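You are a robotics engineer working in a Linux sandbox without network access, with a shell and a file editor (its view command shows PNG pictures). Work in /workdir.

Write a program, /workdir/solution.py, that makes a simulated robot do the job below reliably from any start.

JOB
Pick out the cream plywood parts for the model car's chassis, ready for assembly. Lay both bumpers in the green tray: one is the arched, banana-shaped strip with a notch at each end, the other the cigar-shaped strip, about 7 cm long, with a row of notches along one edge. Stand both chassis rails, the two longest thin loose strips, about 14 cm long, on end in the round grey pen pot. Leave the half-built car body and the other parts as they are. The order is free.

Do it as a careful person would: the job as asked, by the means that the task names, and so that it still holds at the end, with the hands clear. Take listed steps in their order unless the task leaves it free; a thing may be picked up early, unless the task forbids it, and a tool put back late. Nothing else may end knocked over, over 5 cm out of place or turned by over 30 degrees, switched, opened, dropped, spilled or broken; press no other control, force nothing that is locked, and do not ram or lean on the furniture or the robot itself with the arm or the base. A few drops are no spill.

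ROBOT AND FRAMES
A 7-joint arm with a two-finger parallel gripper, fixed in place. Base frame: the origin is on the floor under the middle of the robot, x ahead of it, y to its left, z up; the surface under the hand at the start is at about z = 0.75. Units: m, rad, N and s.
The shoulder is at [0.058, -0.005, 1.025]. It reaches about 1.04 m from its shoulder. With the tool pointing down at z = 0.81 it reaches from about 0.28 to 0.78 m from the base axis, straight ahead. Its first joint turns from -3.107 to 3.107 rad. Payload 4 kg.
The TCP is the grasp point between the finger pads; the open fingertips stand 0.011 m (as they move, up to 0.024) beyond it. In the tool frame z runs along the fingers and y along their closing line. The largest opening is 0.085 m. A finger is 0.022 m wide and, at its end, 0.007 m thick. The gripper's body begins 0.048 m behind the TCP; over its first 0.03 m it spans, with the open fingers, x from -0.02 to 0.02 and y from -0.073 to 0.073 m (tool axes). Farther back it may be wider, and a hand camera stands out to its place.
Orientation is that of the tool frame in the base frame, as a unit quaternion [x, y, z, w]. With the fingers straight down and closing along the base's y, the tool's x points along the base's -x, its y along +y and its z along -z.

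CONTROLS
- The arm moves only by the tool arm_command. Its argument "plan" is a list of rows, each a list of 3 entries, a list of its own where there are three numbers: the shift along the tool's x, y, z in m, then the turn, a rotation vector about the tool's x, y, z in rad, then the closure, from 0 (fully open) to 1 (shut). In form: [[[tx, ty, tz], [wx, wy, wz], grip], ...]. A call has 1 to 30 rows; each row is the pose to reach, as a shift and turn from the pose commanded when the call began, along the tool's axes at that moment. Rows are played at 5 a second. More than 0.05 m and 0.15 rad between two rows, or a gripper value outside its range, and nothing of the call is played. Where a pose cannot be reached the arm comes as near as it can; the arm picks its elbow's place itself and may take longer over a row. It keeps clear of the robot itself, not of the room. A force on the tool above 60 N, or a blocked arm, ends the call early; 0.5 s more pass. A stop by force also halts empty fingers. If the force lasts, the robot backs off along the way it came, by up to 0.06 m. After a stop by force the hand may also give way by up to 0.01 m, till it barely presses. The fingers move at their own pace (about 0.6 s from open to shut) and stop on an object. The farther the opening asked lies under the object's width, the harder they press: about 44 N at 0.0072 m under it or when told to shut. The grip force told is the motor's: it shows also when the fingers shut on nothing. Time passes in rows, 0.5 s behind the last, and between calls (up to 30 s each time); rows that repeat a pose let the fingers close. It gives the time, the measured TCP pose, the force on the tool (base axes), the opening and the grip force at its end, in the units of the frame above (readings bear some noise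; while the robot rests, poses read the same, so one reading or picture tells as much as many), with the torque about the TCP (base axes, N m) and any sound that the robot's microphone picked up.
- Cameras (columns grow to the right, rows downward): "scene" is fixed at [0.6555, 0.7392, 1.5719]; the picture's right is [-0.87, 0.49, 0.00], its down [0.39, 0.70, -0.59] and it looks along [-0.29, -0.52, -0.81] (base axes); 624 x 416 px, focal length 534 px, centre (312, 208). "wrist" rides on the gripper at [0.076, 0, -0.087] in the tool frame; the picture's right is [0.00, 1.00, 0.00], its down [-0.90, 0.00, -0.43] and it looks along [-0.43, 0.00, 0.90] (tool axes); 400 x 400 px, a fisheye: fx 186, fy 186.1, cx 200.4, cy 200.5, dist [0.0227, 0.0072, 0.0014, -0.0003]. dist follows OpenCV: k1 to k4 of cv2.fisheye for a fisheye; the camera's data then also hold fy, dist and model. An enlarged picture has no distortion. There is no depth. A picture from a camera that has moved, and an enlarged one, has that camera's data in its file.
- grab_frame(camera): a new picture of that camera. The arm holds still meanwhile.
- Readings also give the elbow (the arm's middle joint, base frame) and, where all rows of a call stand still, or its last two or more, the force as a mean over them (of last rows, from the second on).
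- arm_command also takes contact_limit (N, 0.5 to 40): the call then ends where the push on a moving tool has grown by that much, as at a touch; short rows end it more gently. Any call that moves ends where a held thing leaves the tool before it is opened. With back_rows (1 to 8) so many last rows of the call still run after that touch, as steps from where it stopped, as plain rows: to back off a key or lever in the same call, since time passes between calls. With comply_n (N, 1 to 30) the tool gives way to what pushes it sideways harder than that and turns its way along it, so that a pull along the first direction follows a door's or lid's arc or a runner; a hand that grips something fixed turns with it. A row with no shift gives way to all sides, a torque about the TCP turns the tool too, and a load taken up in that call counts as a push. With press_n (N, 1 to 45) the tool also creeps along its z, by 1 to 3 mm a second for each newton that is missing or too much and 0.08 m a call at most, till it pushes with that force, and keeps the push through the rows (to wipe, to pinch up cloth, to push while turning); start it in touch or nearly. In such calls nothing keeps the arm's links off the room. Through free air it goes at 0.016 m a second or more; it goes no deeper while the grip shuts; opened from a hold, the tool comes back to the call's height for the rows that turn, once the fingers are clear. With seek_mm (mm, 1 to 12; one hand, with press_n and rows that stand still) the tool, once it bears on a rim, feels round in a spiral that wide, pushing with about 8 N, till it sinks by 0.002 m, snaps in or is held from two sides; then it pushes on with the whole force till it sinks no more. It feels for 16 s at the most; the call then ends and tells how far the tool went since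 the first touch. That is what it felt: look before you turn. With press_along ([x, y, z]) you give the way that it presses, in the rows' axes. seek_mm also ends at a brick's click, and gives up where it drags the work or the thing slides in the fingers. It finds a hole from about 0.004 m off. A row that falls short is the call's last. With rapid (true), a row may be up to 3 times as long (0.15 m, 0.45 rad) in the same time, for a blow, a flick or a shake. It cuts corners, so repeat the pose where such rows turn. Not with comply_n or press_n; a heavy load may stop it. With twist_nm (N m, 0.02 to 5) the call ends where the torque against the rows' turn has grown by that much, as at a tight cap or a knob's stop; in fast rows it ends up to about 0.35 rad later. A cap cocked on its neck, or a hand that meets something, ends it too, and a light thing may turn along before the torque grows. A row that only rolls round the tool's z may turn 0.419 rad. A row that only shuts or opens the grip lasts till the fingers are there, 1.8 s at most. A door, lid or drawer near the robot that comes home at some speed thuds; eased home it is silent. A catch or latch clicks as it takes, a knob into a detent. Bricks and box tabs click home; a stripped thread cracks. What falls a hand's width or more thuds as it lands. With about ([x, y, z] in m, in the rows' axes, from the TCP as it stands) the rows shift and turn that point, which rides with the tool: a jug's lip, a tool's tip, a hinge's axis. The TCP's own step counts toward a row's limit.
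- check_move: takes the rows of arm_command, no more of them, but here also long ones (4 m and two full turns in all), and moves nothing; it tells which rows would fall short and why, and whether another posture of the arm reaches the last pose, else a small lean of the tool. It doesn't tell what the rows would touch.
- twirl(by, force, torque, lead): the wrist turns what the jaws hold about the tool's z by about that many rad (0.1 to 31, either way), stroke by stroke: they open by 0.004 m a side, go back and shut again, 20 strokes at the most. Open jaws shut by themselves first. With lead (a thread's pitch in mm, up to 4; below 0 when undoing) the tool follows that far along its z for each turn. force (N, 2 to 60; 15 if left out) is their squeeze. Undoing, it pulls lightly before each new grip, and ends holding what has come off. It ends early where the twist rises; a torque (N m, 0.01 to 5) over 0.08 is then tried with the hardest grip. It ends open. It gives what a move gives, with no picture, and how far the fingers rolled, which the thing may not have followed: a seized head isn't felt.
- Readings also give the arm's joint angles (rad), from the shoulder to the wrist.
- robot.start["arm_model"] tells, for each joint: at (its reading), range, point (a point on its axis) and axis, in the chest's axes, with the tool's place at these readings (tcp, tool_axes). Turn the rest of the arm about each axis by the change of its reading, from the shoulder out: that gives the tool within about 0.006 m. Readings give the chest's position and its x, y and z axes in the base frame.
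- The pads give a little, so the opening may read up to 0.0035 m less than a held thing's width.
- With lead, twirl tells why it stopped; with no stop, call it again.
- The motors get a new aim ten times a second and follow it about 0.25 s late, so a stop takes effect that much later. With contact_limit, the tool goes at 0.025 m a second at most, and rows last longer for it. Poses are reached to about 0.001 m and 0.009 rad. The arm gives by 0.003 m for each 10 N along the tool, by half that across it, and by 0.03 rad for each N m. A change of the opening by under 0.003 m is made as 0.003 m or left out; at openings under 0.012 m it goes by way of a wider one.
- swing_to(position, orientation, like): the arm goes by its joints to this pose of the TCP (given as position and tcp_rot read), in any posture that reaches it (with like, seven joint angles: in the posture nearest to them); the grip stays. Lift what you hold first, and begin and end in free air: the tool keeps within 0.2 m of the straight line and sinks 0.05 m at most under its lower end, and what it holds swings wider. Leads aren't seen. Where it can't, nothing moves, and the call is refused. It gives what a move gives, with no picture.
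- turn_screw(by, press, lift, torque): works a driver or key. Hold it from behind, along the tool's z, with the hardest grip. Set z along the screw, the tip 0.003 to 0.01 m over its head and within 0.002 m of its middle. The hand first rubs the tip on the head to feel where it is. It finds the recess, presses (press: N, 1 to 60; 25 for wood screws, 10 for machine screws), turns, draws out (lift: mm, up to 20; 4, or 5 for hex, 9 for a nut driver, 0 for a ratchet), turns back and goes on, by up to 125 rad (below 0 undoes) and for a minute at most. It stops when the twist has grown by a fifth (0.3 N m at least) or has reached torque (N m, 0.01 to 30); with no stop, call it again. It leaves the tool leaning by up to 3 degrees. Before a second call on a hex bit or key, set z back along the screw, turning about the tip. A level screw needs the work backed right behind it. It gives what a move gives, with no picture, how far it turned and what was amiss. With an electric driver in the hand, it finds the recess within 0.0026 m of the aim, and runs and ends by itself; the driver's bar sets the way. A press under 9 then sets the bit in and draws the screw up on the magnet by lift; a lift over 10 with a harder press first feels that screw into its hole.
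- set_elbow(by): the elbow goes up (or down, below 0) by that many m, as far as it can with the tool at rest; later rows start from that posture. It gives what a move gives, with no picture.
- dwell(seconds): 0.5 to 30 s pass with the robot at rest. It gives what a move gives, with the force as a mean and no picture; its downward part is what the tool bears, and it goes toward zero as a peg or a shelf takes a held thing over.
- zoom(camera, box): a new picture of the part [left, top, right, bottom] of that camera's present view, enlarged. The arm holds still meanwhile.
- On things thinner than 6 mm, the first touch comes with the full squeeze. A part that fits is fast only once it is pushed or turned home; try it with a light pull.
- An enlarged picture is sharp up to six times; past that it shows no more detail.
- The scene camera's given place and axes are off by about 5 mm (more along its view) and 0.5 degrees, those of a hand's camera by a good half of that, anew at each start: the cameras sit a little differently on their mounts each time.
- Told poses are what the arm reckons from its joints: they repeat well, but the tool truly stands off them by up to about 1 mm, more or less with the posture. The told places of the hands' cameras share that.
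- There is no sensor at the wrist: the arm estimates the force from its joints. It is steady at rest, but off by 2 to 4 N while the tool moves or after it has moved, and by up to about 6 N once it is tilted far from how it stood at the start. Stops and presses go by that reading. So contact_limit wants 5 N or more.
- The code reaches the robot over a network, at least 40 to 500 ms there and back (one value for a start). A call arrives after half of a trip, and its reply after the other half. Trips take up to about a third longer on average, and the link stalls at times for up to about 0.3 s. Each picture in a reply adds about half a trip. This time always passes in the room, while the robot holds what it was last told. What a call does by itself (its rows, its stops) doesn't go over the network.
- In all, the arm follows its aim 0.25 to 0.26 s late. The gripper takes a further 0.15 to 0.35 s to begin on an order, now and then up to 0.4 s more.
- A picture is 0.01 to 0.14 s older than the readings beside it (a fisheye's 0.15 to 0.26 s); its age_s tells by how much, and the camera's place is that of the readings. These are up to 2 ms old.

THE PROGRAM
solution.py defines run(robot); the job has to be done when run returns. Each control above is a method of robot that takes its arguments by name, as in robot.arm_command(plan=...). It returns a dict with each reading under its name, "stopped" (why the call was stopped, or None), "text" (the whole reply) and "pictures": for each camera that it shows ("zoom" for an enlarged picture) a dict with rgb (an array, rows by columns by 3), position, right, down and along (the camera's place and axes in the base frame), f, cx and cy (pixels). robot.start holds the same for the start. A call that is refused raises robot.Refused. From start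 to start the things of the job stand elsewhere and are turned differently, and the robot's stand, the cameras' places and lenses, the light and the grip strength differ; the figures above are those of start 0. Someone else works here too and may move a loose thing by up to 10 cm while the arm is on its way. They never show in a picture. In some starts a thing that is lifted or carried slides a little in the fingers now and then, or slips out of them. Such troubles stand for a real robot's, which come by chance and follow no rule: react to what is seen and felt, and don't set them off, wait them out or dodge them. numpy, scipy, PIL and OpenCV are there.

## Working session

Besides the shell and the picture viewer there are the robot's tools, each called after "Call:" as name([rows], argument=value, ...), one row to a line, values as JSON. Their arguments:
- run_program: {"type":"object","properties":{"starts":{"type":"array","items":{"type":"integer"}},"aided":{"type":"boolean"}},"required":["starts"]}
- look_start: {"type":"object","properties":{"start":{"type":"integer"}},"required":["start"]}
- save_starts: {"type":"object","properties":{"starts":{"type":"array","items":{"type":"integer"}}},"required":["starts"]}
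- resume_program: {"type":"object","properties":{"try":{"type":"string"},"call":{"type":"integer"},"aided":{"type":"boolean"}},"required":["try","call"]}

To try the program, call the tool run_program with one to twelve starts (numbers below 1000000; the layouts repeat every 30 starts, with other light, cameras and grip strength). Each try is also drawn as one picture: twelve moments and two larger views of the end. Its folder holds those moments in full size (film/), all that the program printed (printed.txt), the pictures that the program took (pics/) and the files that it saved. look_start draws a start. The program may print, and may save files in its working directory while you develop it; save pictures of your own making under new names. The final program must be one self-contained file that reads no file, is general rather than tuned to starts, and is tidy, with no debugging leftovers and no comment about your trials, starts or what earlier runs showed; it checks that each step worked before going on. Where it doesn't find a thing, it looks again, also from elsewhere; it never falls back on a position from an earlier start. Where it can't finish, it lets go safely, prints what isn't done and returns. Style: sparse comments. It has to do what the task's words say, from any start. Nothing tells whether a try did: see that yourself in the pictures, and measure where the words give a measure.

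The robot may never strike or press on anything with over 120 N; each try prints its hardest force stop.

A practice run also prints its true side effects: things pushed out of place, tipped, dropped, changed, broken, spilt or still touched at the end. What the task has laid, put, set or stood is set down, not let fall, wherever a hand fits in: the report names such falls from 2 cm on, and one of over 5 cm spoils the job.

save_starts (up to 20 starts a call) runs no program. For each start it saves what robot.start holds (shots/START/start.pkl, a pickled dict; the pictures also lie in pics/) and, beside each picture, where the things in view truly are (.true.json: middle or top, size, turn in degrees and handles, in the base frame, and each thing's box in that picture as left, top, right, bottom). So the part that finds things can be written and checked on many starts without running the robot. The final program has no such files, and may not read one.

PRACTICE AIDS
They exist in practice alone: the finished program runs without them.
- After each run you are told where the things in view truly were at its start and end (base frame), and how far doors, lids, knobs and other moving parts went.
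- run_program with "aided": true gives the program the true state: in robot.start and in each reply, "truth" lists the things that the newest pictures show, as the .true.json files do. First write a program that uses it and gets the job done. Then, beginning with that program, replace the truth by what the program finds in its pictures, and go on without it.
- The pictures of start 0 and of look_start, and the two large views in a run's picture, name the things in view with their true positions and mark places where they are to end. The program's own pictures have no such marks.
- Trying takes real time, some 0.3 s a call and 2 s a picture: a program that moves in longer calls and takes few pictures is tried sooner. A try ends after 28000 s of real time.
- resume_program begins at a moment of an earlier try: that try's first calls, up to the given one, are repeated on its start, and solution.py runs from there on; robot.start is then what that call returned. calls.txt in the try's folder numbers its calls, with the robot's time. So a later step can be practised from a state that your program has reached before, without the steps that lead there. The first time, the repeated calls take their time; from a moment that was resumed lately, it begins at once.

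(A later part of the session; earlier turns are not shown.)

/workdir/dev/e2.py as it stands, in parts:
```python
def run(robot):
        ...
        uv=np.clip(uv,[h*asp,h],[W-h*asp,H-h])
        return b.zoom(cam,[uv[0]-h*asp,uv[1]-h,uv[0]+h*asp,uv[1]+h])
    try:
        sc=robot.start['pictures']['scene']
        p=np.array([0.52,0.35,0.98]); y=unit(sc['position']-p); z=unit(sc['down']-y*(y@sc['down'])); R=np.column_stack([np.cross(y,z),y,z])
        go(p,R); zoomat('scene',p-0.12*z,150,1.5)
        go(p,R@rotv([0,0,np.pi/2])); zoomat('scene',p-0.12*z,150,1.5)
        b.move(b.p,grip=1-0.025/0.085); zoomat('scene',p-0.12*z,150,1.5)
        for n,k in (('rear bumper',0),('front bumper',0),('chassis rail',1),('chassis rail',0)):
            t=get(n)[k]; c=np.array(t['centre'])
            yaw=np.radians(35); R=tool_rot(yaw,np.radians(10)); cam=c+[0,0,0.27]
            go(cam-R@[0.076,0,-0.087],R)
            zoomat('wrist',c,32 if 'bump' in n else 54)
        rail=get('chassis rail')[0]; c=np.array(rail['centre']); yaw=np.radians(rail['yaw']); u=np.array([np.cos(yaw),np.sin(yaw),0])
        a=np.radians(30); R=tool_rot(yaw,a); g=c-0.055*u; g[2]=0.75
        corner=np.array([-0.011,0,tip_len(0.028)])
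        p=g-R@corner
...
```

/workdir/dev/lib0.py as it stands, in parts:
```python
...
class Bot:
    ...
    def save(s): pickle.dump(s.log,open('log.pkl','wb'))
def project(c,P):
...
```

View /workdir/dev/s.png

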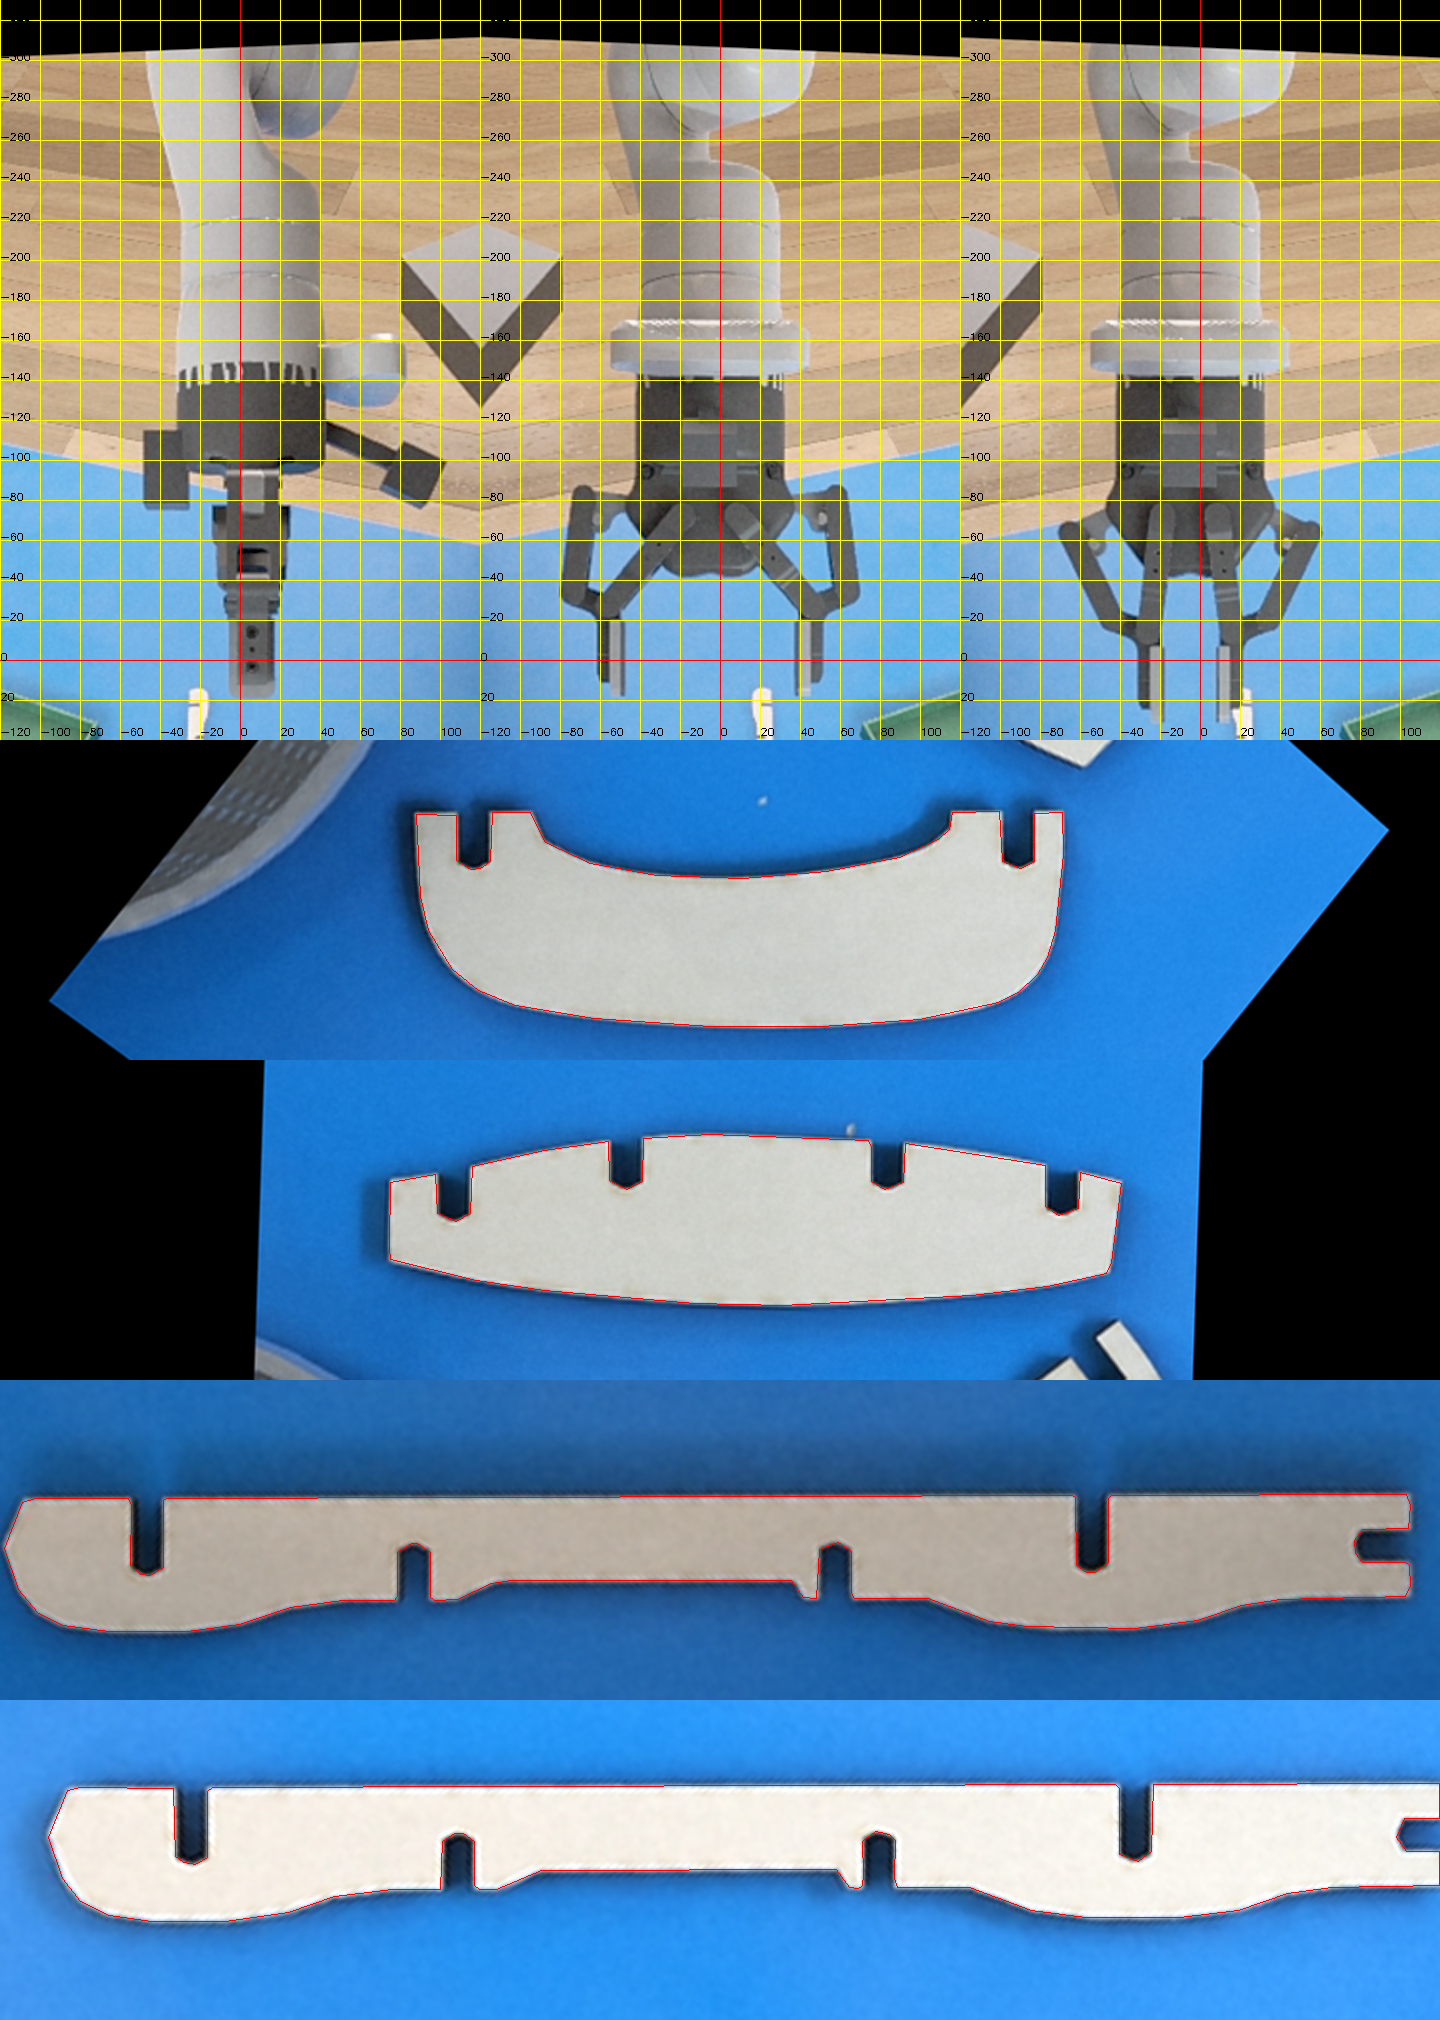

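```bash
cd /workdir; cat > dev/col.py <<'E'
import sys,json; sys.path.insert(0,'dev')
from lib0 import *
from PIL import Image
crops=[];pads=[]
def samp(c,P):
    uv=project(c,P).astype(np.float32); return cv2.remap(c['rgb'],uv[None,:,0],uv[None,:,1],cv2.INTER_LINEAR)[0].astype(float)
for s in range(40):
    d=pickle.load(open(f'shots/{s}/start.pkl','rb')); c=d['pictures']['scene']
    T=[t for t in json.load(open(f'shots/{s}/pics/000_scene.true.json'))['things'] if 'centre' in t]
    pot=np.array([t for t in T if t['name']=='pen pot'][0]['centre']); fb=np.array([t for t in T if t['name']=='front bumper'][0]['centre'])
    uv=project(c,pot); h=c['f']*0.085/np.linalg.norm(pot-c['position'])
    M=np.array([[90/h,0,90-uv[0]*90/h],[0,90/h,90-uv[1]*90/h]]); crops.append(cv2.warpAffine(c['rgb'],M,(180,180),flags=cv2.INTER_CUBIC))
    im=c['rgb'].reshape(-1,3).astype(float); bl=im[(im[:,2]>1.4*im[:,0])&(im[:,2]>70)]
    rb=bl[:,0]/bl[:,2]; gb=bl[:,1]/bl[:,2]
    a=np.linspace(0,6.28,30); ring=np.stack([np.cos(a),np.sin(a),0*a],1)
    if s%2==0: print(s,'R/B',np.percentile(rb,[5,50,98]).round(2),'G/B',np.percentile(gb,[5,50,98]).round(2),'B',np.percentile(bl[:,2],[5,50,98]),'potbase',np.median(samp(c,pot*[1,1,0]+[0,0,0.755]+0.02*ring),0),'around',np.median(samp(c,pot*[1,1,0]+[0,0,0.75]+0.07*ring),0),'cream',samp(c,fb+0.015*ring).max(0))
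    pads.append(cv2.resize(d['pictures']['wrist']['rgb'],(180,180),interpolation=cv2.INTER_AREA))
Image.fromarray(np.vstack([np.hstack(crops[k:k+10]) for k in range(0,40,10)]+[np.hstack(pads[k:k+10]) for k in range(0,20,10)])).save('dev/s.png')
E
python3 dev/col.py
```

```text
0 R/B [0.16 0.23 0.48] G/B [0.59 0.63 0.72] B [134. 196. 238.] potbase [120.  124.5 128.5] around [ 48.5 126.  197.5] cream [232. 228. 233.]
2 R/B [0.11 0.18 0.61] G/B [0.58 0.61 0.77] B [127. 190. 243.] potbase [112. 111. 114.] around [ 28.5 107.  180.5] cream [230. 236. 249.]
4 R/B [0.1  0.18 0.67] G/B [0.55 0.59 1.08] B [135. 198. 240.] potbase [128. 129. 137.] around [ 30. 120. 199.] cream [207. 215. 236.]
6 R/B [0.1  0.18 0.51] G/B [0.56 0.6  0.72] B [113. 180. 250.] potbase [83. 80. 82.] around [ 17.  83. 148.] cream [234. 236. 239.]
8 R/B [0.11 0.19 0.65] G/B [0.59 0.63 0.85] B [151. 228. 255.] potbase [124.5 128.5 131.5] around [ 32. 129. 207.] cream [252. 254. 254.]
10 R/B [0.1  0.19 0.61] G/B [0.57 0.61 0.77] B [141. 212. 251.] potbase [114.5 108.  110. ] around [ 21.5 111.  181. ] cream [239. 237. 252.]
12 R/B [0.11 0.22 0.64] G/B [0.57 0.62 1.25] B [182. 237. 255.] potbase [124.  137.5 148. ] around [ 40.5 144.  237.5] cream [240. 255. 255.]
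14 R/B [0.11 0.19 0.49] G/B [0.56 0.61 0.73] B [128. 207. 255.] potbase [86.5 91.  96. ] around [ 34.  94. 162.] cream [220. 223. 247.]
16 R/B [0.17 0.29 0.68] G/B [0.62 0.68 0.92] B [161. 234. 247.] potbase [134.5 122.  120.5] around [ 44. 127. 201.] cream [255. 255. 254.]
18 R/B [0.1  0.17 0.66] G/B [0.54 0.57 0.79] B [121. 195. 244.] potbase [ 97.  99. 109.] around [ 20.  98. 176.] cream [198. 204. 220.]
20 R/B [0.13 0.21 0.59] G/B [0.57 0.6  0.77] B [130. 185. 255.] potbase [ 96.   99.5 101.5] around [ 34.  115.  194.5] cream [236. 254. 255.]
22 R/B [0.14 0.2  0.55] G/B [0.58 0.61 0.8 ] B [150. 218. 255.] potbase [124. 124. 128.] around [ 35.  121.5 199.5] cream [249. 253. 255.]
24 R/B [0.13 0.24 0.48] G/B [0.58 0.64 0.78] B [133. 205. 234.] potbase [112.5 117.5 122. ] around [ 32.  125.5 204. ] cream [234. 237. 240.]
26 R/B [0.1  0.18 0.66] G/B [0.57 0.61 0.82] B [111. 214. 243.] potbase [72.5 72.  73. ] around [ 20.5  74.  128. ] cream [213. 219. 228.]
28 R/B [0.1  0.17 0.64] G/B [0.55 0.58 0.79] B [135. 202. 255.] potbase [114.  117.  124.5] around [ 32.5 113.  190. ] cream [226. 232. 246.]
30 R/B [0.14 0.2  0.41] G/B [0.57 0.6  0.69] B [156. 194. 242.] potbase [127. 135. 142.] around [ 44.5 124.  203.5] cream [225. 237. 246.]
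32 R/B [0.11 0.18 0.59] G/B [0.57 0.59 0.8 ] B [133. 187. 255.] potbase [79. 88. 93.] around [ 28. 100. 175.] cream [213. 241. 248.]
34 R/B [0.12 0.24 0.49] G/B [0.57 0.63 0.76] B [148. 225. 252.] potbase [109.5 108.  114.5] around [ 34. 116. 193.] cream [250. 244. 250.]
36 R/B [0.1  0.18 0.58] G/B [0.55 0.6  0.74] B [118. 185. 233.] potbase [97.5 92.5 95.5] around [ 19.   83.5 150.5] cream [199. 201. 223.]
38 R/B [0.07 0.16 0.68] G/B [0.57 0.6  1.25] B [129. 212. 247.] potbase [124.  130.  135.5] around [ 24.  127.5 208.5] cream [216. 226. 238.]
```

View /workdir/dev/s.png

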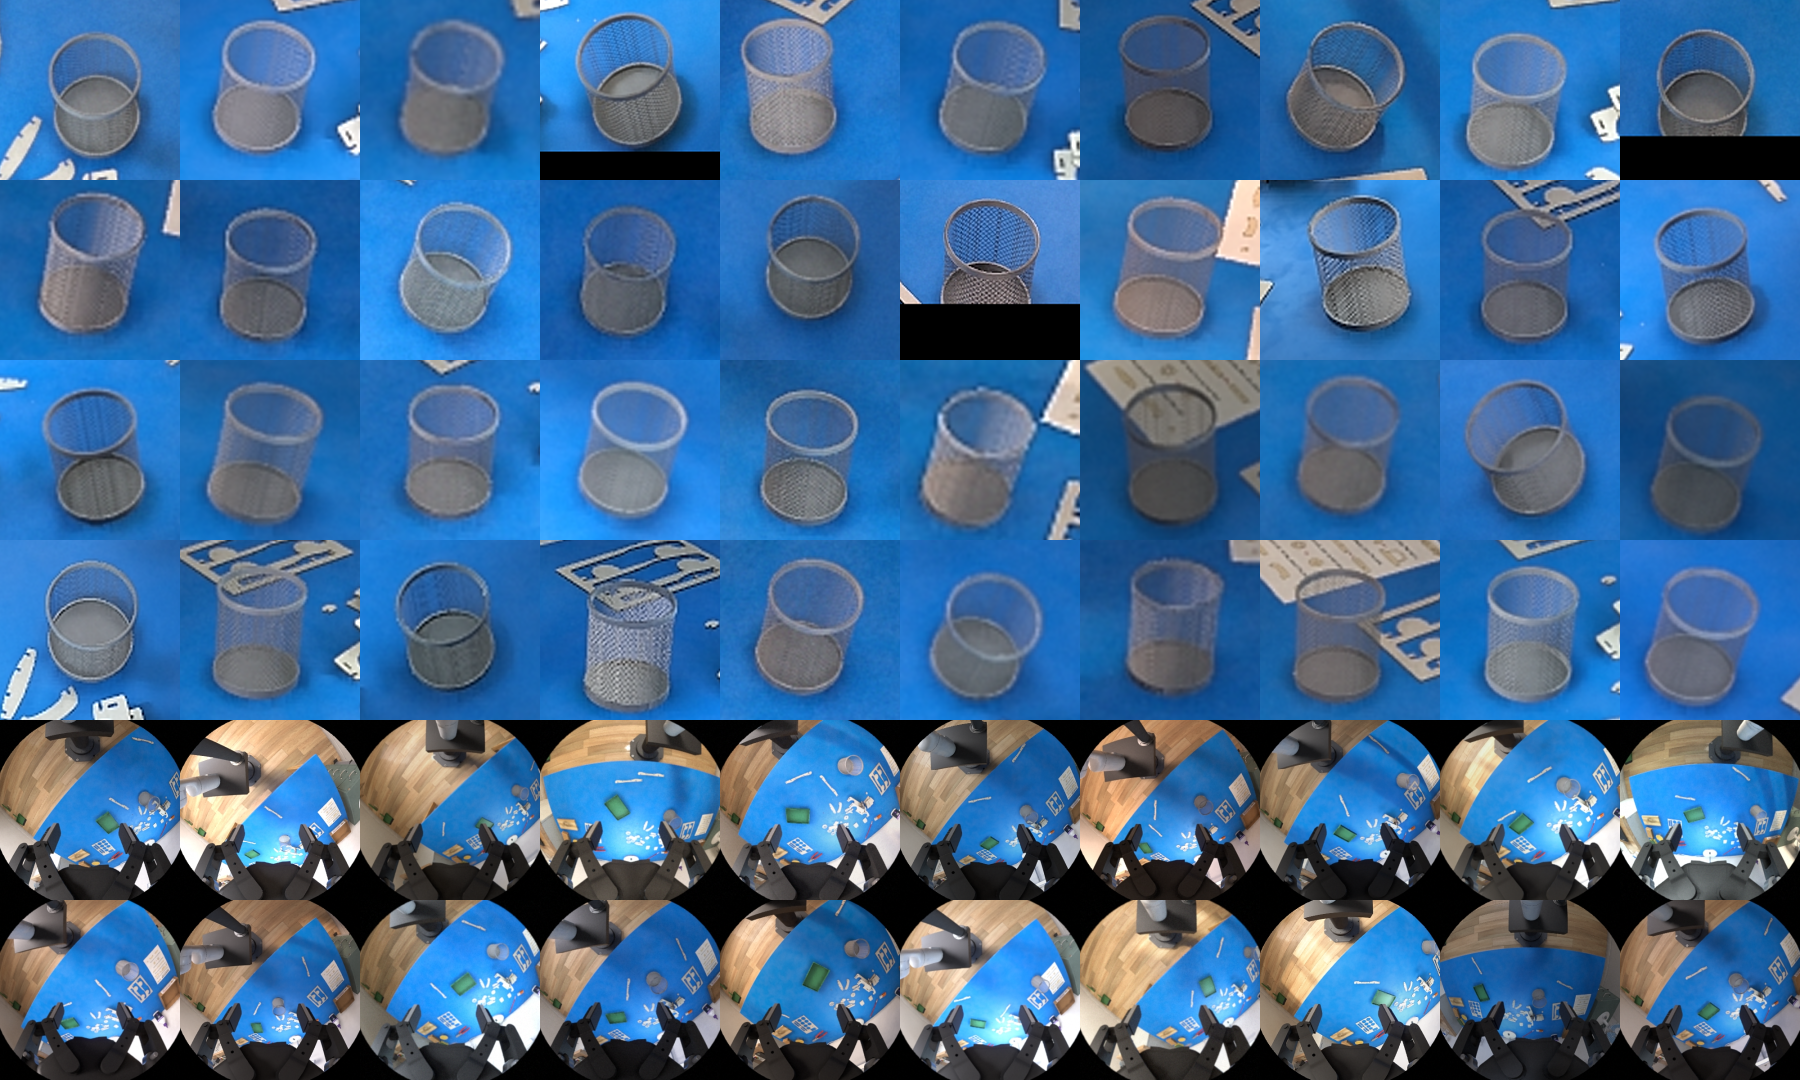

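```bash
cd /workdir; cat > dev/mkpoly.py <<'E'
import pickle,numpy as np,cv2
P=pickle.load(open('dev/polys.pkl','rb'))
for n,ang in (('rear',-0.12),('front',1.1),('rail1',-0.16)):
    p=P[n]; a=np.radians(-ang); p=p@np.array([[np.cos(a),np.sin(a)],[-np.sin(a),np.cos(a)]])
    p=(p-(p.min(0)+p.max(0))/2)*137/140.6
    ap=cv2.approxPolyDP(p.astype(np.float32),0.42,True)[:,0]
    print(n,np.ptp(p,axis=0),len(ap)); print(', '.join('%.1f, %.1f'%tuple(q) for q in ap))
E
python3 dev/mkpoly.py
```

```text
rear [63.04528799 21.01220247] 32
31.4, -10.4, 28.7, -10.3, 28.7, -5.6, 27.3, -4.9, 25.6, -5.6, 25.3, -10.5, 20.7, -10.4, 20.4, -8.8, 19.3, -7.8, 15.5, -6.0, 0.2, -4.0, -8.1, -4.3, -14.6, -5.5, -19.0, -7.6, -20.4, -10.5, -24.1, -10.5, -24.3, -5.7, -26.3, -5.0, -27.6, -5.8, -27.6, -10.2, -31.5, -10.3, -31.1, -2.3, -30.4, 1.0, -28.0, 4.8, -25.5, 6.8, -21.9, 8.3, -14.2, 9.6, -2.9, 10.4, 17.5, 9.8, 25.2, 8.1, 29.0, 5.4, 30.7, 1.1
front [71.2620964  16.52425814] 29
-35.6, -3.0, -35.6, 3.3, -34.9, 4.8, -16.9, 7.6, 2.8, 8.3, 21.2, 6.9, 34.3, 4.5, 35.6, -4.3, 31.6, -5.3, 31.5, -1.7, 29.6, -1.0, 28.3, -1.9, 28.2, -5.9, 14.5, -7.8, 14.4, -3.9, 12.6, -3.2, 11.3, -4.0, 10.9, -8.0, -4.6, -8.3, -11.0, -7.7, -11.0, -3.6, -12.6, -2.7, -14.3, -3.6, -14.4, -7.4, -27.6, -4.7, -27.7, -0.1, -29.1, 0.7, -30.9, -0.1, -31.2, -3.9
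rail1 [137.01116622  13.13224698] 48
68.5, -5.4, 68.1, -6.5, 39.4, -6.5, 39.1, 0.0, 37.8, 1.0, 35.9, 0.3, 35.6, -6.5, -52.7, -6.4, -53.0, 0.3, -54.3, 1.1, -56.2, 0.1, -56.4, -6.5, -65.5, -6.5, -66.7, -6.1, -68.5, -1.6, -67.2, 2.4, -65.2, 4.7, -62.8, 5.9, -58.4, 6.5, -50.7, 6.5, -45.6, 5.9, -40.7, 4.2, -30.5, 3.6, -30.2, -1.1, -28.8, -2.0, -27.0, -1.1, -26.6, 3.6, -24.4, 3.5, -19.1, 1.6, 8.2, 1.7, 9.3, 3.4, 10.6, 3.5, 10.9, -1.3, 12.8, -2.0, 14.0, -1.1, 14.3, 3.5, 21.5, 3.5, 27.5, 5.8, 31.1, 6.3, 41.7, 6.5, 47.7, 5.7, 55.8, 3.7, 68.0, 3.4, 68.4, 0.4, 63.8, 0.1, 63.0, -2.0, 63.8, -3.1, 68.3, -3.2
```

```bash
cd /workdir; mkdir -p src; cat > src/a_head.py <<'E'
"""Lay the model car's two bumpers in the green tray and stand its two rails in the pen pot."""
from dataclasses import dataclass, replace
from itertools import product

import cv2
import numpy as np
from scipy import ndimage
from scipy.optimize import minimize
from scipy.spatial.transform import Rotation

TABLE = 0.75
PLY = 0.003
FACE = TABLE + PLY
TRAY_HALF = np.array([0.065, 0.045])
TRAY_WALL = 0.003
TRAY_FLOOR = TABLE + 0.0015
TRAY_TOP = TABLE + 0.016
POT_RADIUS = 0.04
POT_FLOOR = TABLE + 0.003
POT_TOP = TABLE + 0.098
CLUTTER_TOP = TABLE + 0.085
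REACH = 0.95
FULL_GAP = 0.085
UP = np.array([0.0, 0.0, 1.0])

# Outlines of the plywood parts: x, y in mm about the middle of the bounding box.
RAIL_OUTLINE = [
    68.5, -6.5, 39.2, -6.5, 39.2, 0.5, 35.8, 0.5, 35.8, -6.5, -52.9, -6.5, -52.9, 0.6, -56.3, 0.6,
    -56.3, -6.5, -66.6, -6.5, -68.5, -1.6, -67.2, 2.4, -65.2, 4.7, -62.8, 5.9, -58.4, 6.5,
    -50.7, 6.5, -45.6, 5.9, -40.7, 4.2, -30.3, 3.5, -30.3, -1.5, -26.9, -1.5, -26.9, 3.5,
    -24.4, 3.5, -19.1, 1.6, 8.2, 1.6, 9.3, 3.5, 10.8, 3.5, 10.8, -1.5, 14.2, -1.5, 14.2, 3.5,
    21.5, 3.5, 27.5, 5.8, 31.1, 6.4, 41.7, 6.5, 47.7, 5.7, 55.8, 3.6, 68.5, 3.5, 68.5, 0.2,
    63.4, 0.2, 63.4, -3.2, 68.5, -3.2]
CIGAR_OUTLINE = [
    -35.6, -3.0, -35.5, 4.7, -26.5, 6.5, -16.9, 7.6, 2.8, 8.3, 21.2, 6.9, 34.3, 4.5, 35.6, -4.3,
    31.6, -5.3, 31.6, -1.4, 28.2, -1.4, 28.2, -5.9, 14.5, -7.8, 14.5, -3.5, 11.1, -3.5,
    11.1, -8.0, -4.6, -8.3, -11.0, -7.8, -11.0, -3.1, -14.4, -3.1, -14.4, -7.4, -27.6, -4.7,
    -27.6, 0.3, -31.0, 0.3, -31.0, -3.9]
BANANA_OUTLINE = [
    31.5, -10.5, 28.7, -10.5, 28.7, -5.2, 25.4, -5.2, 25.4, -10.5, 20.7, -10.5, 20.4, -8.8,
    19.3, -7.8, 15.5, -6.0, 8.3, -4.6, 0.2, -4.0, -8.1, -4.3, -14.6, -5.5, -19.0, -7.6,
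    -20.4, -10.5, -24.2, -10.5, -24.2, -5.3, -27.6, -5.3, -27.6, -10.5, -31.5, -10.5,
    -31.1, -2.3, -30.4, 1.0, -28.0, 4.8, -25.5, 6.8, -21.9, 8.3, -14.2, 9.6, -2.9, 10.5,
    8.0, 10.5, 17.5, 9.8, 25.2, 8.1, 29.0, 5.4, 30.7, 1.1]


# ---------------------------------------------------------------- geometry

def unit(v):
    return v / np.linalg.norm(v, axis=-1, keepdims=True)


def wrap(angle):
    return (angle + np.pi) % (2 * np.pi) - np.pi


def heading(yaw):
    return np.array([np.cos(yaw), np.sin(yaw), 0.0])


def turn(vector):
    return cv2.Rodrigues(np.asarray(vector, float))[0]


def turn_of(matrix):
    return Rotation.from_matrix(matrix).as_rotvec()


def at_height(xy, z):
    xy = np.asarray(xy, float)[..., :2]
    return np.concatenate([xy, np.full(xy.shape[:-1] + (1,), z)], -1)


def circle(count):
    a = np.arange(count) * 2 * np.pi / count
    return np.stack([np.cos(a), np.sin(a), 0 * a], 1)


def ramp(x, zero, one):
    return np.clip((x - zero) / (one - zero), 0, 1)


def polish(score, start, steps):
    """The nearest maximum of a score: (parameters, value)."""
    start, steps = np.asarray(start, float), np.asarray(steps, float)
    n = len(start)
    best = minimize(lambda v: -score(start + v * steps), np.zeros(n), method="Nelder-Mead",
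                    options={"initial_simplex": np.vstack([np.zeros(n), np.eye(n)]),
                             "xatol": 0.03, "fatol": 1e-4, "maxfev": 90 * n})
    return start + best.x * steps, -best.fun


def peaks(score, count, spacing):
    """The (row, column) of the highest places of a map, some way apart."""
    score = score.astype(np.float32)
    for _ in range(count):
        row, col = np.unravel_index(np.argmax(score), score.shape)
        yield row, col
        cv2.circle(score, (int(col), int(row)), int(spacing), -9, -1)


class Shape:
    """A flat part's outline, with probe points on both sides of it."""

    def __init__(self, name, outline):
        self.name = name
        corners = np.array(outline, np.float32).reshape(-1, 2)
        self.corners = corners.astype(float) / 1000
        self.length = np.ptp(self.corners[:, 0])
        self.edge = np.vstack([np.linspace(a, b, int(np.hypot(*(b - a)) / 0.001) + 2)
                               for a, b in zip(self.corners, np.roll(self.corners, -1, 0))])
        low, high = corners.min(0) - 4, corners.max(0) + 4
        grid = np.array(list(product(np.arange(low[0], high[0], 0.73),
                                     np.arange(low[1], high[1], 0.47))))
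        self.depth = np.array([cv2.pointPolygonTest(corners, tuple(p), True) for p in grid]) / 1000
        self.probes = grid / 1000


RAIL = Shape("chassis rail", RAIL_OUTLINE)
CIGAR = Shape("cigar-shaped bumper", CIGAR_OUTLINE)
BANANA = Shape("banana-shaped bumper", BANANA_OUTLINE)


@dataclass
class Part:
    """A shape in space; the columns of axes run along it, across it and off its upper face."""
    shape: Shape
    centre: np.ndarray
    axes: np.ndarray
    score: float = 0.0

    @property
    def yaw(self):
        return np.arctan2(self.axes[1, 0], self.axes[0, 0])

    def points(self, local):
        return self.centre + local @ self.axes[:, :2].T

    def outline(self):
        return self.points(self.shape.edge)

    def moved(self, rotation, shift):
        return replace(self, centre=rotation @ self.centre + shift, axes=rotation @ self.axes)


def lying(shape, centre, yaw, mirror, score=0.0):
    axes = np.column_stack([heading(yaw), mirror * heading(yaw + np.pi / 2), UP])
    return Part(shape, centre, axes, score)


@dataclass
class Tray:
    centre: np.ndarray
    yaw: float
    score: float = 0.0

    def points(self, local, z):
        return at_height(self.centre, z) + at_height(local, 0) @ turn(self.yaw * UP).T

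    def room(self, points):
        """How far points lie inside the walls."""
        local = (at_height(points, 0) - at_height(self.centre, 0)) @ turn(self.yaw * UP)
        return (TRAY_HALF - TRAY_WALL - np.abs(local[..., :2])).min(-1)

    def walls(self):
        corners = TRAY_HALF * np.array([[1, 1], [-1, 1], [-1, -1], [1, -1]])
        ring = np.vstack([np.linspace(a, b, 40) for a, b in zip(corners, np.roll(corners, 1, 0))])
        inner = ring * (1 - TRAY_WALL / TRAY_HALF)
        return np.vstack([self.points(r, z) for r in (ring, inner)
                          for z in (TABLE + 0.008, TRAY_TOP)])


class Grid:
    """A raster over the table: columns along x, rows along y."""

    def __init__(self, low, high, step):
        self.low, self.step = np.asarray(low, float)[:2], step
        size = np.maximum(np.ceil((np.asarray(high)[:2] - self.low) / step).astype(int), 8)
        self.xy = self.low + step * np.stack(np.meshgrid(np.arange(size[0]), np.arange(size[1])), -1)
        self.shape = self.xy.shape[:2]

    @classmethod
    def around(cls, centre, half, step):
        return cls(centre[:2] - half, centre[:2] + half, step)

    def fill(self, polygon):
        mask = np.zeros(self.shape, np.uint8)
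        cells = np.round((polygon[:, :2] - self.low) / self.step).astype(np.int32)
        return cv2.fillPoly(mask, [cells], 1) > 0


E
cat > src/b_vision.py <<'E'
# ---------------------------------------------------------------- vision

class View:
    """A picture, its camera, and how much each pixel looks like each material."""

    def __init__(self, picture, shift=0.0, tool=None):
        self.camera, self.tool = picture, tool
        self.eye = np.array(picture["position"], float) + shift
        self.axes = np.array([picture["right"], picture["down"], picture["along"]], float)
        self.rgb = np.asarray(picture["rgb"], np.float32)[..., :3]
        red, green, blue = cv2.split(cv2.GaussianBlur(self.rgb, (0, 0), 0.6) + 1)
        self.blue = (red < 0.55 * blue) & (green < 0.9 * blue) & (blue > 75)
        red0, green0, blue0 = self.table_colour()
        lit = (red - red0) / np.maximum(blue0 - red0, 30)
        self.cream = ramp(lit, 0.2, 0.7) * ramp(blue / red, 0.45, 0.6)
        self.green = ramp(green / np.maximum(red, blue), 1.05, 1.25) * ramp(green, 10, 25)
        self.neutral = ramp(red / blue, 0.4, 0.8) * ramp(red / blue, 1.5, 1.25) * (1 - self.green)
        self.grey = self.neutral * ramp(green / green0, 0.35, 0.55) * ramp(green / green0, 1.65, 1.35)
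        self.bare = ((red / blue < red0 / blue0 + 0.2) & (green < 0.95 * blue)
                     & (blue > 0.45 * blue0)).astype(np.float32)

    def table_colour(self):
        """The blue top's colour near each pixel: the reference for light and colour cast."""
        height, width = self.blue.shape
        weight = self.blue.astype(np.float32)
        stack = cv2.resize(np.dstack([self.rgb * weight[..., None], weight]),
                           (width // 8, height // 8), interpolation=cv2.INTER_AREA)
        stack = (cv2.GaussianBlur(stack, (0, 0), 2) + 0.02 * cv2.GaussianBlur(stack, (0, 0), 8)
                 + 1e-4 * np.float32([40, 120, 200, 1]))
        return cv2.split(cv2.resize(stack[..., :3] / stack[..., 3:], (width, height)) + 1)

    def pixels(self, points):
        c = self.camera
        x, y, z = np.moveaxis((points - self.eye) @ self.axes.T, -1, 0)
        if c.get("model") == "fisheye":
            r = np.hypot(x, y) + 1e-9
            t = np.arctan2(r, z)
            scale = t * np.polyval(list(c["dist"][::-1]) + [1], t * t) / r
            ahead = t < 1.1
        else:
            scale, ahead = 1 / np.maximum(z, 1e-3), z > 1e-3
        uv = np.stack([c["cx"] + c["f"] * x * scale, c["cy"] + c.get("fy", c["f"]) * y * scale], -1)
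        return np.where(ahead[..., None], uv, -1e4).astype(np.float32)

    def sample(self, layer, points):
        uv = self.pixels(points) - 0.5
        if uv.ndim == 3:
            return cv2.remap(layer, uv, None, cv2.INTER_LINEAR)
        return cv2.remap(layer, uv[None], None, cv2.INTER_LINEAR)[0]

    def top(self, layer, grid, z):
        return self.sample(layer, at_height(grid.xy, z))

    def sees(self, points):
        """Whether points are in the picture and, for the wrist camera, short of the fingers."""
        uv = self.pixels(points)
        seen = np.all((uv > 1) & (uv < np.array(self.blue.shape[::-1]) - 1), -1)
        if self.tool is not None:
            ray = (points - self.eye) @ self.tool
            seen &= ray[..., 0] > -0.56 * ray[..., 2]
        return seen

    def grain(self, point):
        """The size of a pixel at a point."""
        return np.linalg.norm(point - self.eye) / self.camera["f"]

    def onto(self, points, z):
        """Where the rays through points meet a level plane."""
        ray = points - self.eye
        return self.eye + ray * ((z - self.eye[2]) / np.minimum(ray[..., 2:], -1e-3))


def table_outline(views):
    grid = Grid.around(np.zeros(2), 1.3, 0.005)
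    blue = np.any([v.top(v.blue.astype(np.float32), grid, TABLE) > 0.5 for v in views], 0)
    labels, count = ndimage.label(ndimage.binary_opening(blue, iterations=2))
    if not count:
        return REACH * circle(24)[:, :2]
    main = labels == np.argmax(np.bincount(labels.ravel())[1:]) + 1
    return cv2.convexHull(grid.xy[main].astype(np.float32))[:, 0].astype(float)


def contrast(view, part, band):
    """1 where the picture is cream just inside the part's outline and not just outside it."""
    depth = part.shape.depth
    near = np.abs(depth) < band
    cream = view.sample(view.cream, part.points(part.shape.probes[near]))
    inside = depth[near] > 0
    return cream[inside].mean() - cream[~inside].mean()


def likeness(view, part):
    depth, slack = part.shape.depth, min(0.0004 + 0.6 * view.grain(part.centre), 0.002)
    cream = view.sample(view.cream, part.points(part.shape.probes))
    inside, outside = cream[depth > slack], cream[(depth < -slack) & (depth > -slack - 0.0015)]
    level = max(np.median(inside), 0.5)
    return np.mean(inside > 0.5 * level) - np.mean(outside > 0.5 * level)


def fit_lying(view, part):
    """Refine a level part's place and turn, and its height by its apparent size."""
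    def posed(v):
        return replace(part, centre=view.onto(part.centre + [v[0], v[1], 0], part.centre[2] + v[3]),
                       axes=turn(v[2] * UP) @ part.axes)

    v, grain = np.zeros(4), view.grain(part.centre)
    for band in (0.004, max(0.0015, 2 * grain)):
        v, _ = polish(lambda v: contrast(view, posed(v), band) - 150 * v[3] ** 2, v,
                      [band / 3, band / 3, 0.6 * band / part.shape.length, 0.002])
    best = posed(v)
    best.score = likeness(view, best)
    return best


def find_parts(view, shape, grid, count, allowed=None):
    """The best places of a shape lying within a grid, best first."""
    cream = view.top(view.cream, grid, FACE)
    half = int((shape.length / 2 + 0.006) / grid.step) + 1
    inside, ring = shape.depth > 0, (shape.depth < 0) & (shape.depth > -0.004)
    weight = inside / inside.sum() - ring / ring.sum()
    best, best_yaw = np.full(grid.shape, -9, np.float32), np.zeros(grid.shape)
    for yaw in np.arange(0, 2 * np.pi, 0.005 / shape.length):
        cells = np.round(shape.probes @ turn(yaw * UP)[:2, :2].T / grid.step).astype(int) + half
        kernel = np.zeros((2 * half + 1, 2 * half + 1), np.float32)
        np.add.at(kernel, tuple(np.clip(cells, 0, 2 * half).T[::-1]), weight)
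        score = cv2.filter2D(cream, -1, kernel, borderType=cv2.BORDER_CONSTANT)
        best_yaw[score > best] = yaw
        best = np.maximum(best, score)
    if allowed is not None:
        best[~allowed] = -9
    found = []
    for cell in peaks(best, count, 0.4 * shape.length / grid.step):
        if best[cell] > 0.3:
            centre = at_height(grid.xy[cell], FACE)
            fits = [fit_lying(view, lying(shape, centre, best_yaw[cell] + flip, mirror))
                    for flip, mirror in ((0, 1), (0, -1), (np.pi, 1), (np.pi, -1))]
            found.append(max(fits, key=lambda p: p.score + contrast(view, p, 0.002)))
    return sorted(found, key=lambda p: -p.score)


def find_tray(view, grid, allowed=None):
    green = view.top(view.green, grid, TRAY_TOP - 0.008) > 0.5
    if allowed is not None:
        green &= allowed
    labels, count = ndimage.label(ndimage.binary_closing(green, iterations=2))
    sizes = np.bincount(labels.ravel())[1:] * grid.step ** 2
    if not count or sizes.max() < 0.003:
        return None
    (x, y), (a, b), angle = cv2.minAreaRect(grid.xy[labels == np.argmax(sizes) + 1].astype(np.float32))
    patch = Grid.around(np.array([x, y]), 0.16, 0.001)
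    seen = view.sees(at_height(patch.xy, TRAY_TOP))
    # Bare table speaks against the tray; whatever lies in it or hides it says nothing.
    green, bare = (view.top(layer, patch, TRAY_TOP) * seen for layer in (view.green, view.bare))
    corners = TRAY_HALF * np.array([[1, 1], [-1, 1], [-1, -1], [1, -1]])

    def silhouette(v):
        tray = Tray(v[:2], v[2])
        points = np.vstack([tray.points(corners, TRAY_TOP), view.onto(tray.points(corners, TABLE), TRAY_TOP)])
        return patch.fill(cv2.convexHull(points[:, :2].astype(np.float32))[:, 0])

    def score(v):
        mask = silhouette(v)
        return (green[mask].sum() - bare[mask].sum()) / green.sum()

    yaw = np.radians(angle) + (np.pi / 2 if b > a else 0)
    v, fit = max((polish(score, [x, y, yaw + k * np.pi / 2], [0.006, 0.006, 0.08]) for k in (0, 1)),
                 key=lambda result: result[1])
    cover = green[silhouette(v)].mean()
    return Tray(v[:2], v[2], fit * ramp(cover, 0.3, 0.7)) if fit > 0.85 and cover > 0.4 else None


def pot_likeness(view, xy):
    """Evidence for the pot at xy: a grey floor with an edge, and a rim that stands out."""
    ring = circle(48)

    def across(points):
        """Outward directions, square to the line of sight."""
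        normal = unit(np.cross(np.cross(UP, ring), points - view.eye))
        return normal * np.sign((normal * ring).sum(1, keepdims=True))

    def mean(values, points):
        seen = view.sees(points)
        return values[seen].sum() / max(seen.sum(), 0.7 * len(seen))

    base = at_height(xy, POT_FLOOR)
    disc = np.vstack([base + r * ring for r in (0.012, 0.024, 0.033)])
    floor = mean(view.sample(view.grey, disc), disc)
    foot = base + (POT_RADIUS - 0.001) * ring
    rim = at_height(xy, POT_TOP - 0.003) + (POT_RADIUS - 0.001) * ring
    edge = ridge = 0.0
    for span in (0.004, 0.008):
        step = span * across(foot)
        edge += mean(view.sample(view.grey, foot - step) - view.sample(view.grey, foot + step), foot) / 2
        step = (span + 0.002) * across(rim)
        inner, middle, outer = (view.sample(view.rgb, rim + k * step) for k in (-1, 0, 1))
        jump = np.minimum(np.abs(middle - inner).sum(1), np.abs(middle - outer).sum(1))
        ridge += mean(ramp(jump / (middle.sum(1) + 30), 0.02, 0.2) * view.sample(view.neutral, rim), rim) / 2
    return floor * (edge + 2 * ridge)


def find_pot(view, grid, allowed=None):
    """The pot's place and its score, or None."""
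    r = np.hypot(*np.mgrid[-0.055:0.0551:grid.step, -0.055:0.0551:grid.step])
    disc, ring = r < 0.037, (r > 0.043) & (r < 0.055)
    kernel = (disc / disc.sum() - 0.7 * ring / ring.sum()).astype(np.float32)
    grey = view.top(view.grey, grid, POT_FLOOR) * view.sees(at_height(grid.xy, POT_FLOOR))
    score = cv2.filter2D(grey.astype(np.float32), -1, kernel, borderType=cv2.BORDER_CONSTANT)
    if allowed is not None:
        score[~allowed] = -9
    shifts = 0.004 * np.array(list(product(range(-3, 4), repeat=2)))
    fits = []
    for cell in peaks(score, 3, 0.03 / grid.step):
        if score[cell] > 0.15:
            start = max(grid.xy[cell] + shifts, key=lambda xy: pot_likeness(view, xy))
            fits.append(polish(lambda xy: pot_likeness(view, xy), start, [0.002, 0.002]))
    return max(fits, key=lambda fit: fit[1], default=None)


E
cat > dev/t1.py <<'E'
import sys,json,pickle,time
exec(open('src/a_head.py').read()+open('src/b_vision.py').read())
def truth(s):
    T=[]
    for k in (s%30,s%30+30,s):
        for c in ('scene','wrist'):
            try: T+=[t for t in json.load(open(f'shots/{k}/pics/000_{c}.true.json'))['things'] if 'centre' in t]
            except FileNotFoundError: pass
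    return T
for s in map(int,sys.argv[1:]):
    d=pickle.load(open(f'shots/{s}/start.pkl','rb')); T=truth(s)
    R=Rotation.from_quat(d['tcp_rot']).as_matrix()
    vs=[View(d['pictures']['scene']),View(d['pictures']['wrist'],0.0,R)]
    tab=table_outline(vs); t0=time.time()
    g=Grid(np.maximum(tab.min(0),-REACH)-0.05,np.minimum(tab.max(0),REACH)+0.05,0.002)
    al=g.fill(tab)&(np.linalg.norm(g.xy,axis=-1)<REACH)
    def err(n,xy):
        e=[np.linalg.norm(np.array(t['centre'][:2])-xy[:2]) for t in T if t['name']==n]; return int(1000*min(e)) if e else -1
    for v,nm in zip(vs,'SW'):
        o=f'{s}{nm}'
        p=find_pot(v,g,al); o+=' pot %d/%.2f'%(err('pen pot',p[0]),p[1]) if p else ' pot -'
        t=find_tray(v,g,al); o+=' tray %d/%.2f'%(err('parts tray',t.centre),t.score) if t else ' tray -'
        if nm=='S':
          for sh,n in ((RAIL,'chassis rail'),(CIGAR,'front bumper'),(BANANA,'rear bumper')):
            o+=' |'+n[:2]+' '+' '.join('%d/%.2f'%(err(n,p.centre),p.score) for p in find_parts(v,sh,g,3,al))
        print(o,'%.0fs'%(time.time()-t0),flush=True)
E
(OMP_NUM_THREADS=1 python3 dev/t1.py $(seq 0 14) > /tmp/o1 2>&1 &  OMP_NUM_THREADS=1 python3 dev/t1.py $(seq 15 29) > /tmp/o2 2>&1; wait); cat /tmp/o1 /tmp/o2
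```

```text
0S pot 8/2.30 tray 9/0.93 |ch 11/0.99 11/0.99 303/0.66 |fr 11/0.98 402/0.92 109/0.89 |re 10/0.99 407/0.89 145/0.86 10s
0W pot 7/1.79 tray - 10s
1S pot 5/2.00 tray -1/0.95 |ch 5/1.00 8/1.00 400/0.88 |fr 7/1.00 295/0.92 226/0.87 |re 7/1.00 334/0.88 44/0.87 9s
<string>:354: RuntimeWarning: invalid value encountered in scalar divide
1W pot 410/0.43 tray - 10s
2S pot 2/1.68 tray -1/0.89 |ch 0/1.00 5/1.00 267/0.75 |fr 517/0.94 402/0.92 489/0.91 |re 377/0.92 560/0.91 531/0.88 9s
2W pot 7/1.22 tray - 10s
3S pot 7/2.41 tray 12/0.95 |ch 4/0.99 6/0.98 451/0.79 |fr 4/0.99 288/0.90 312/0.89 |re 4/0.90 319/0.87 332/0.87 9s
3W pot 10/0.54 tray 3/0.92 9s
4S pot 19/1.69 tray - |ch 17/0.99 15/0.98 398/0.88 |fr 17/0.99 115/0.90 266/0.88 |re 17/1.00 111/0.87 299/0.84 9s
4W pot 2/1.60 tray - 10s
5S pot 0/1.67 tray -1/0.97 |ch 2/1.00 435/0.89 3/0.85 |fr 0/1.00 330/0.93 451/0.91 |re 1/1.00 364/0.90 447/0.89 9s
5W pot 6/0.96 tray - 10s
6S pot 6/1.98 tray -1/0.97 |ch 2/1.00 3/0.99 552/0.89 |fr 3/1.00 306/0.89 232/0.89 |re 2/1.00 328/0.87 270/0.84 8s
6W pot 6/1.40 tray - 9s
7S pot 6/2.22 tray 6/0.95 |ch 5/1.00 6/0.92 365/0.86 |fr 4/1.00 222/0.92 163/0.86 |re 5/1.00 253/0.88 45/0.79 10s
7W pot 4/1.55 tray - 10s
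8S pot 22/2.07 tray 16/0.98 |ch 24/0.99 20/0.98 428/0.88 |fr 23/0.99 211/0.90 345/0.87 |re 25/0.99 226/0.87 390/0.83 9s
8W pot 4/1.40 tray - 9s
9S pot 7/2.52 tray 12/0.94 |ch 15/1.00 12/0.99 291/0.78 |fr 12/0.99 258/0.92 336/0.91 |re 12/0.90 295/0.88 359/0.87 9s
9W pot 2/0.81 tray - 10s
10S pot 4/1.79 tray -1/0.97 |ch 1/1.00 1/1.00 298/0.89 |fr 2/1.00 232/0.92 186/0.88 |re 1/1.00 230/0.90 274/0.89 10s
10W pot 1/1.30 tray - 10s
11S pot 10/1.91 tray -1/0.94 |ch 8/1.00 21/1.00 362/0.73 |fr 11/1.00 190/0.91 194/0.88 |re 12/1.00 231/0.89 49/0.85 9s
11W pot 589/0.50 tray - 10s
12S pot 2/1.95 tray 2/0.94 |ch 3/1.00 2/1.00 440/0.90 |fr 2/1.00 289/0.88 45/0.80 |re 3/0.99 330/0.84 38/0.81 9s
12W pot 3/1.09 tray 4/0.85 9s
13S pot 6/1.36 tray -1/0.97 |ch 6/1.00 7/1.00 227/0.91 |fr 6/1.00 156/0.88 36/0.82 |re 7/1.00 46/0.87 186/0.87 8s
13W pot 3/1.18 tray - 9s
14S pot 11/2.11 tray 12/0.91 |ch 8/1.00 11/1.00 148/0.76 |fr 10/0.99 405/0.93 455/0.93 |re 11/0.96 444/0.90 456/0.88 9s
14W pot 0/1.53 tray 0/0.97 10s
15S pot 1/1.76 tray -1/0.90 |ch 5/1.00 4/1.00 215/0.70 |fr 9/0.99 313/0.88 140/0.85 |re 340/0.84 126/0.81 7/0.80 10s
<string>:354: RuntimeWarning: invalid value encountered in scalar divide
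15W pot 12/1.52 tray - 11s
16S pot 2/2.48 tray -1/0.94 |ch 5/1.00 0/0.99 428/0.87 |fr 2/0.98 346/0.94 231/0.89 |re 3/0.99 353/0.90 274/0.85 9s
16W pot 9/1.26 tray - 9s
17S pot 11/2.12 tray 11/0.88 |ch 13/1.00 9/1.00 257/0.88 |fr 11/1.00 422/0.84 30/0.83 |re 12/1.00 259/0.89 408/0.81 10s
17W pot 2/1.03 tray - 10s
18S pot 11/1.97 tray -1/0.88 |ch 13/1.00 7/1.00 236/0.89 |fr 10/1.00 399/0.94 410/0.86 |re 11/1.00 379/0.90 453/0.80 11s
18W pot 351/1.00 tray -1/0.25 12s
19S pot 9/1.99 tray - |ch 16/1.00 9/1.00 404/0.67 |fr 13/0.98 256/0.91 451/0.85 |re 283/0.88 32/0.77 428/0.77 11s
19W pot 2/1.28 tray - 11s
20S pot 12/1.83 tray - |ch 18/1.00 10/1.00 246/0.88 |fr 16/1.00 224/0.93 476/0.89 |re 244/0.90 15/0.86 456/0.86 9s
20W pot 0/1.28 tray 5/0.25 10s
21S pot 10/1.99 tray -1/0.93 |ch 12/1.00 177/0.63 250/0.61 |fr 15/1.00 421/0.90 488/0.86 |re 15/1.00 456/0.88 525/0.82 9s
21W pot 6/1.20 tray - 10s
22S pot 6/1.78 tray -1/0.88 |ch 7/1.00 3/0.93 382/0.72 |fr 309/0.92 490/0.91 273/0.90 |re 8/1.00 342/0.90 533/0.86 9s
22W pot 568/0.51 tray - 10s
23S pot 2/2.31 tray -1/0.87 |ch 4/1.00 4/1.00 520/0.88 |fr 2/0.99 342/0.93 284/0.87 |re 2/0.99 313/0.89 380/0.89 11s
23W pot 545/0.31 tray - 12s
24S pot 11/2.49 tray -1/0.96 |ch 21/1.00 11/1.00 228/0.89 |fr 14/0.99 228/0.88 39/0.79 |re 13/1.00 260/0.84 48/0.80 9s
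24W pot 624/0.32 tray - 9s
25S pot 19/1.56 tray -1/0.93 |ch 8/1.00 21/0.87 140/0.75 |fr 14/1.00 480/0.93 423/0.87 |re 15/1.00 523/0.90 54/0.84 10s
25W pot 319/0.50 tray - 10s
26S pot 10/2.35 tray -1/0.94 |ch 10/1.00 9/0.99 350/0.73 |fr 12/1.00 205/0.93 353/0.92 |re 13/1.00 223/0.90 390/0.88 8s
26W pot 2/1.20 tray - 8s
27S pot 2/1.45 tray -1/0.92 |ch 4/1.00 269/0.73 324/0.72 |fr 387/0.93 437/0.91 370/0.91 |re 445/0.91 427/0.89 483/0.85 8s
27W pot 3/1.05 tray - 9s
28S pot 1/1.73 tray 1/0.90 |ch 4/1.00 1/1.00 516/0.87 |fr 3/1.00 268/0.92 274/0.90 |re 2/1.00 301/0.90 286/0.87 8s
<string>:354: RuntimeWarning: divide by zero encountered in scalar divide
scipy/optimize/_optimize.py:869: RuntimeWarning: invalid value encountered in subtract
  np.max(np.abs(fsim[0] - fsim[1:])) <= fatol):
28W pot 250/0.18 tray - 8s
29S pot 22/1.55 tray -1/0.93 |ch 14/1.00 20/1.00 440/0.89 |fr 18/1.00 198/0.93 173/0.91 |re 18/1.00 221/0.90 210/0.87 8s
29W pot 6/0.99 tray - 9s
```

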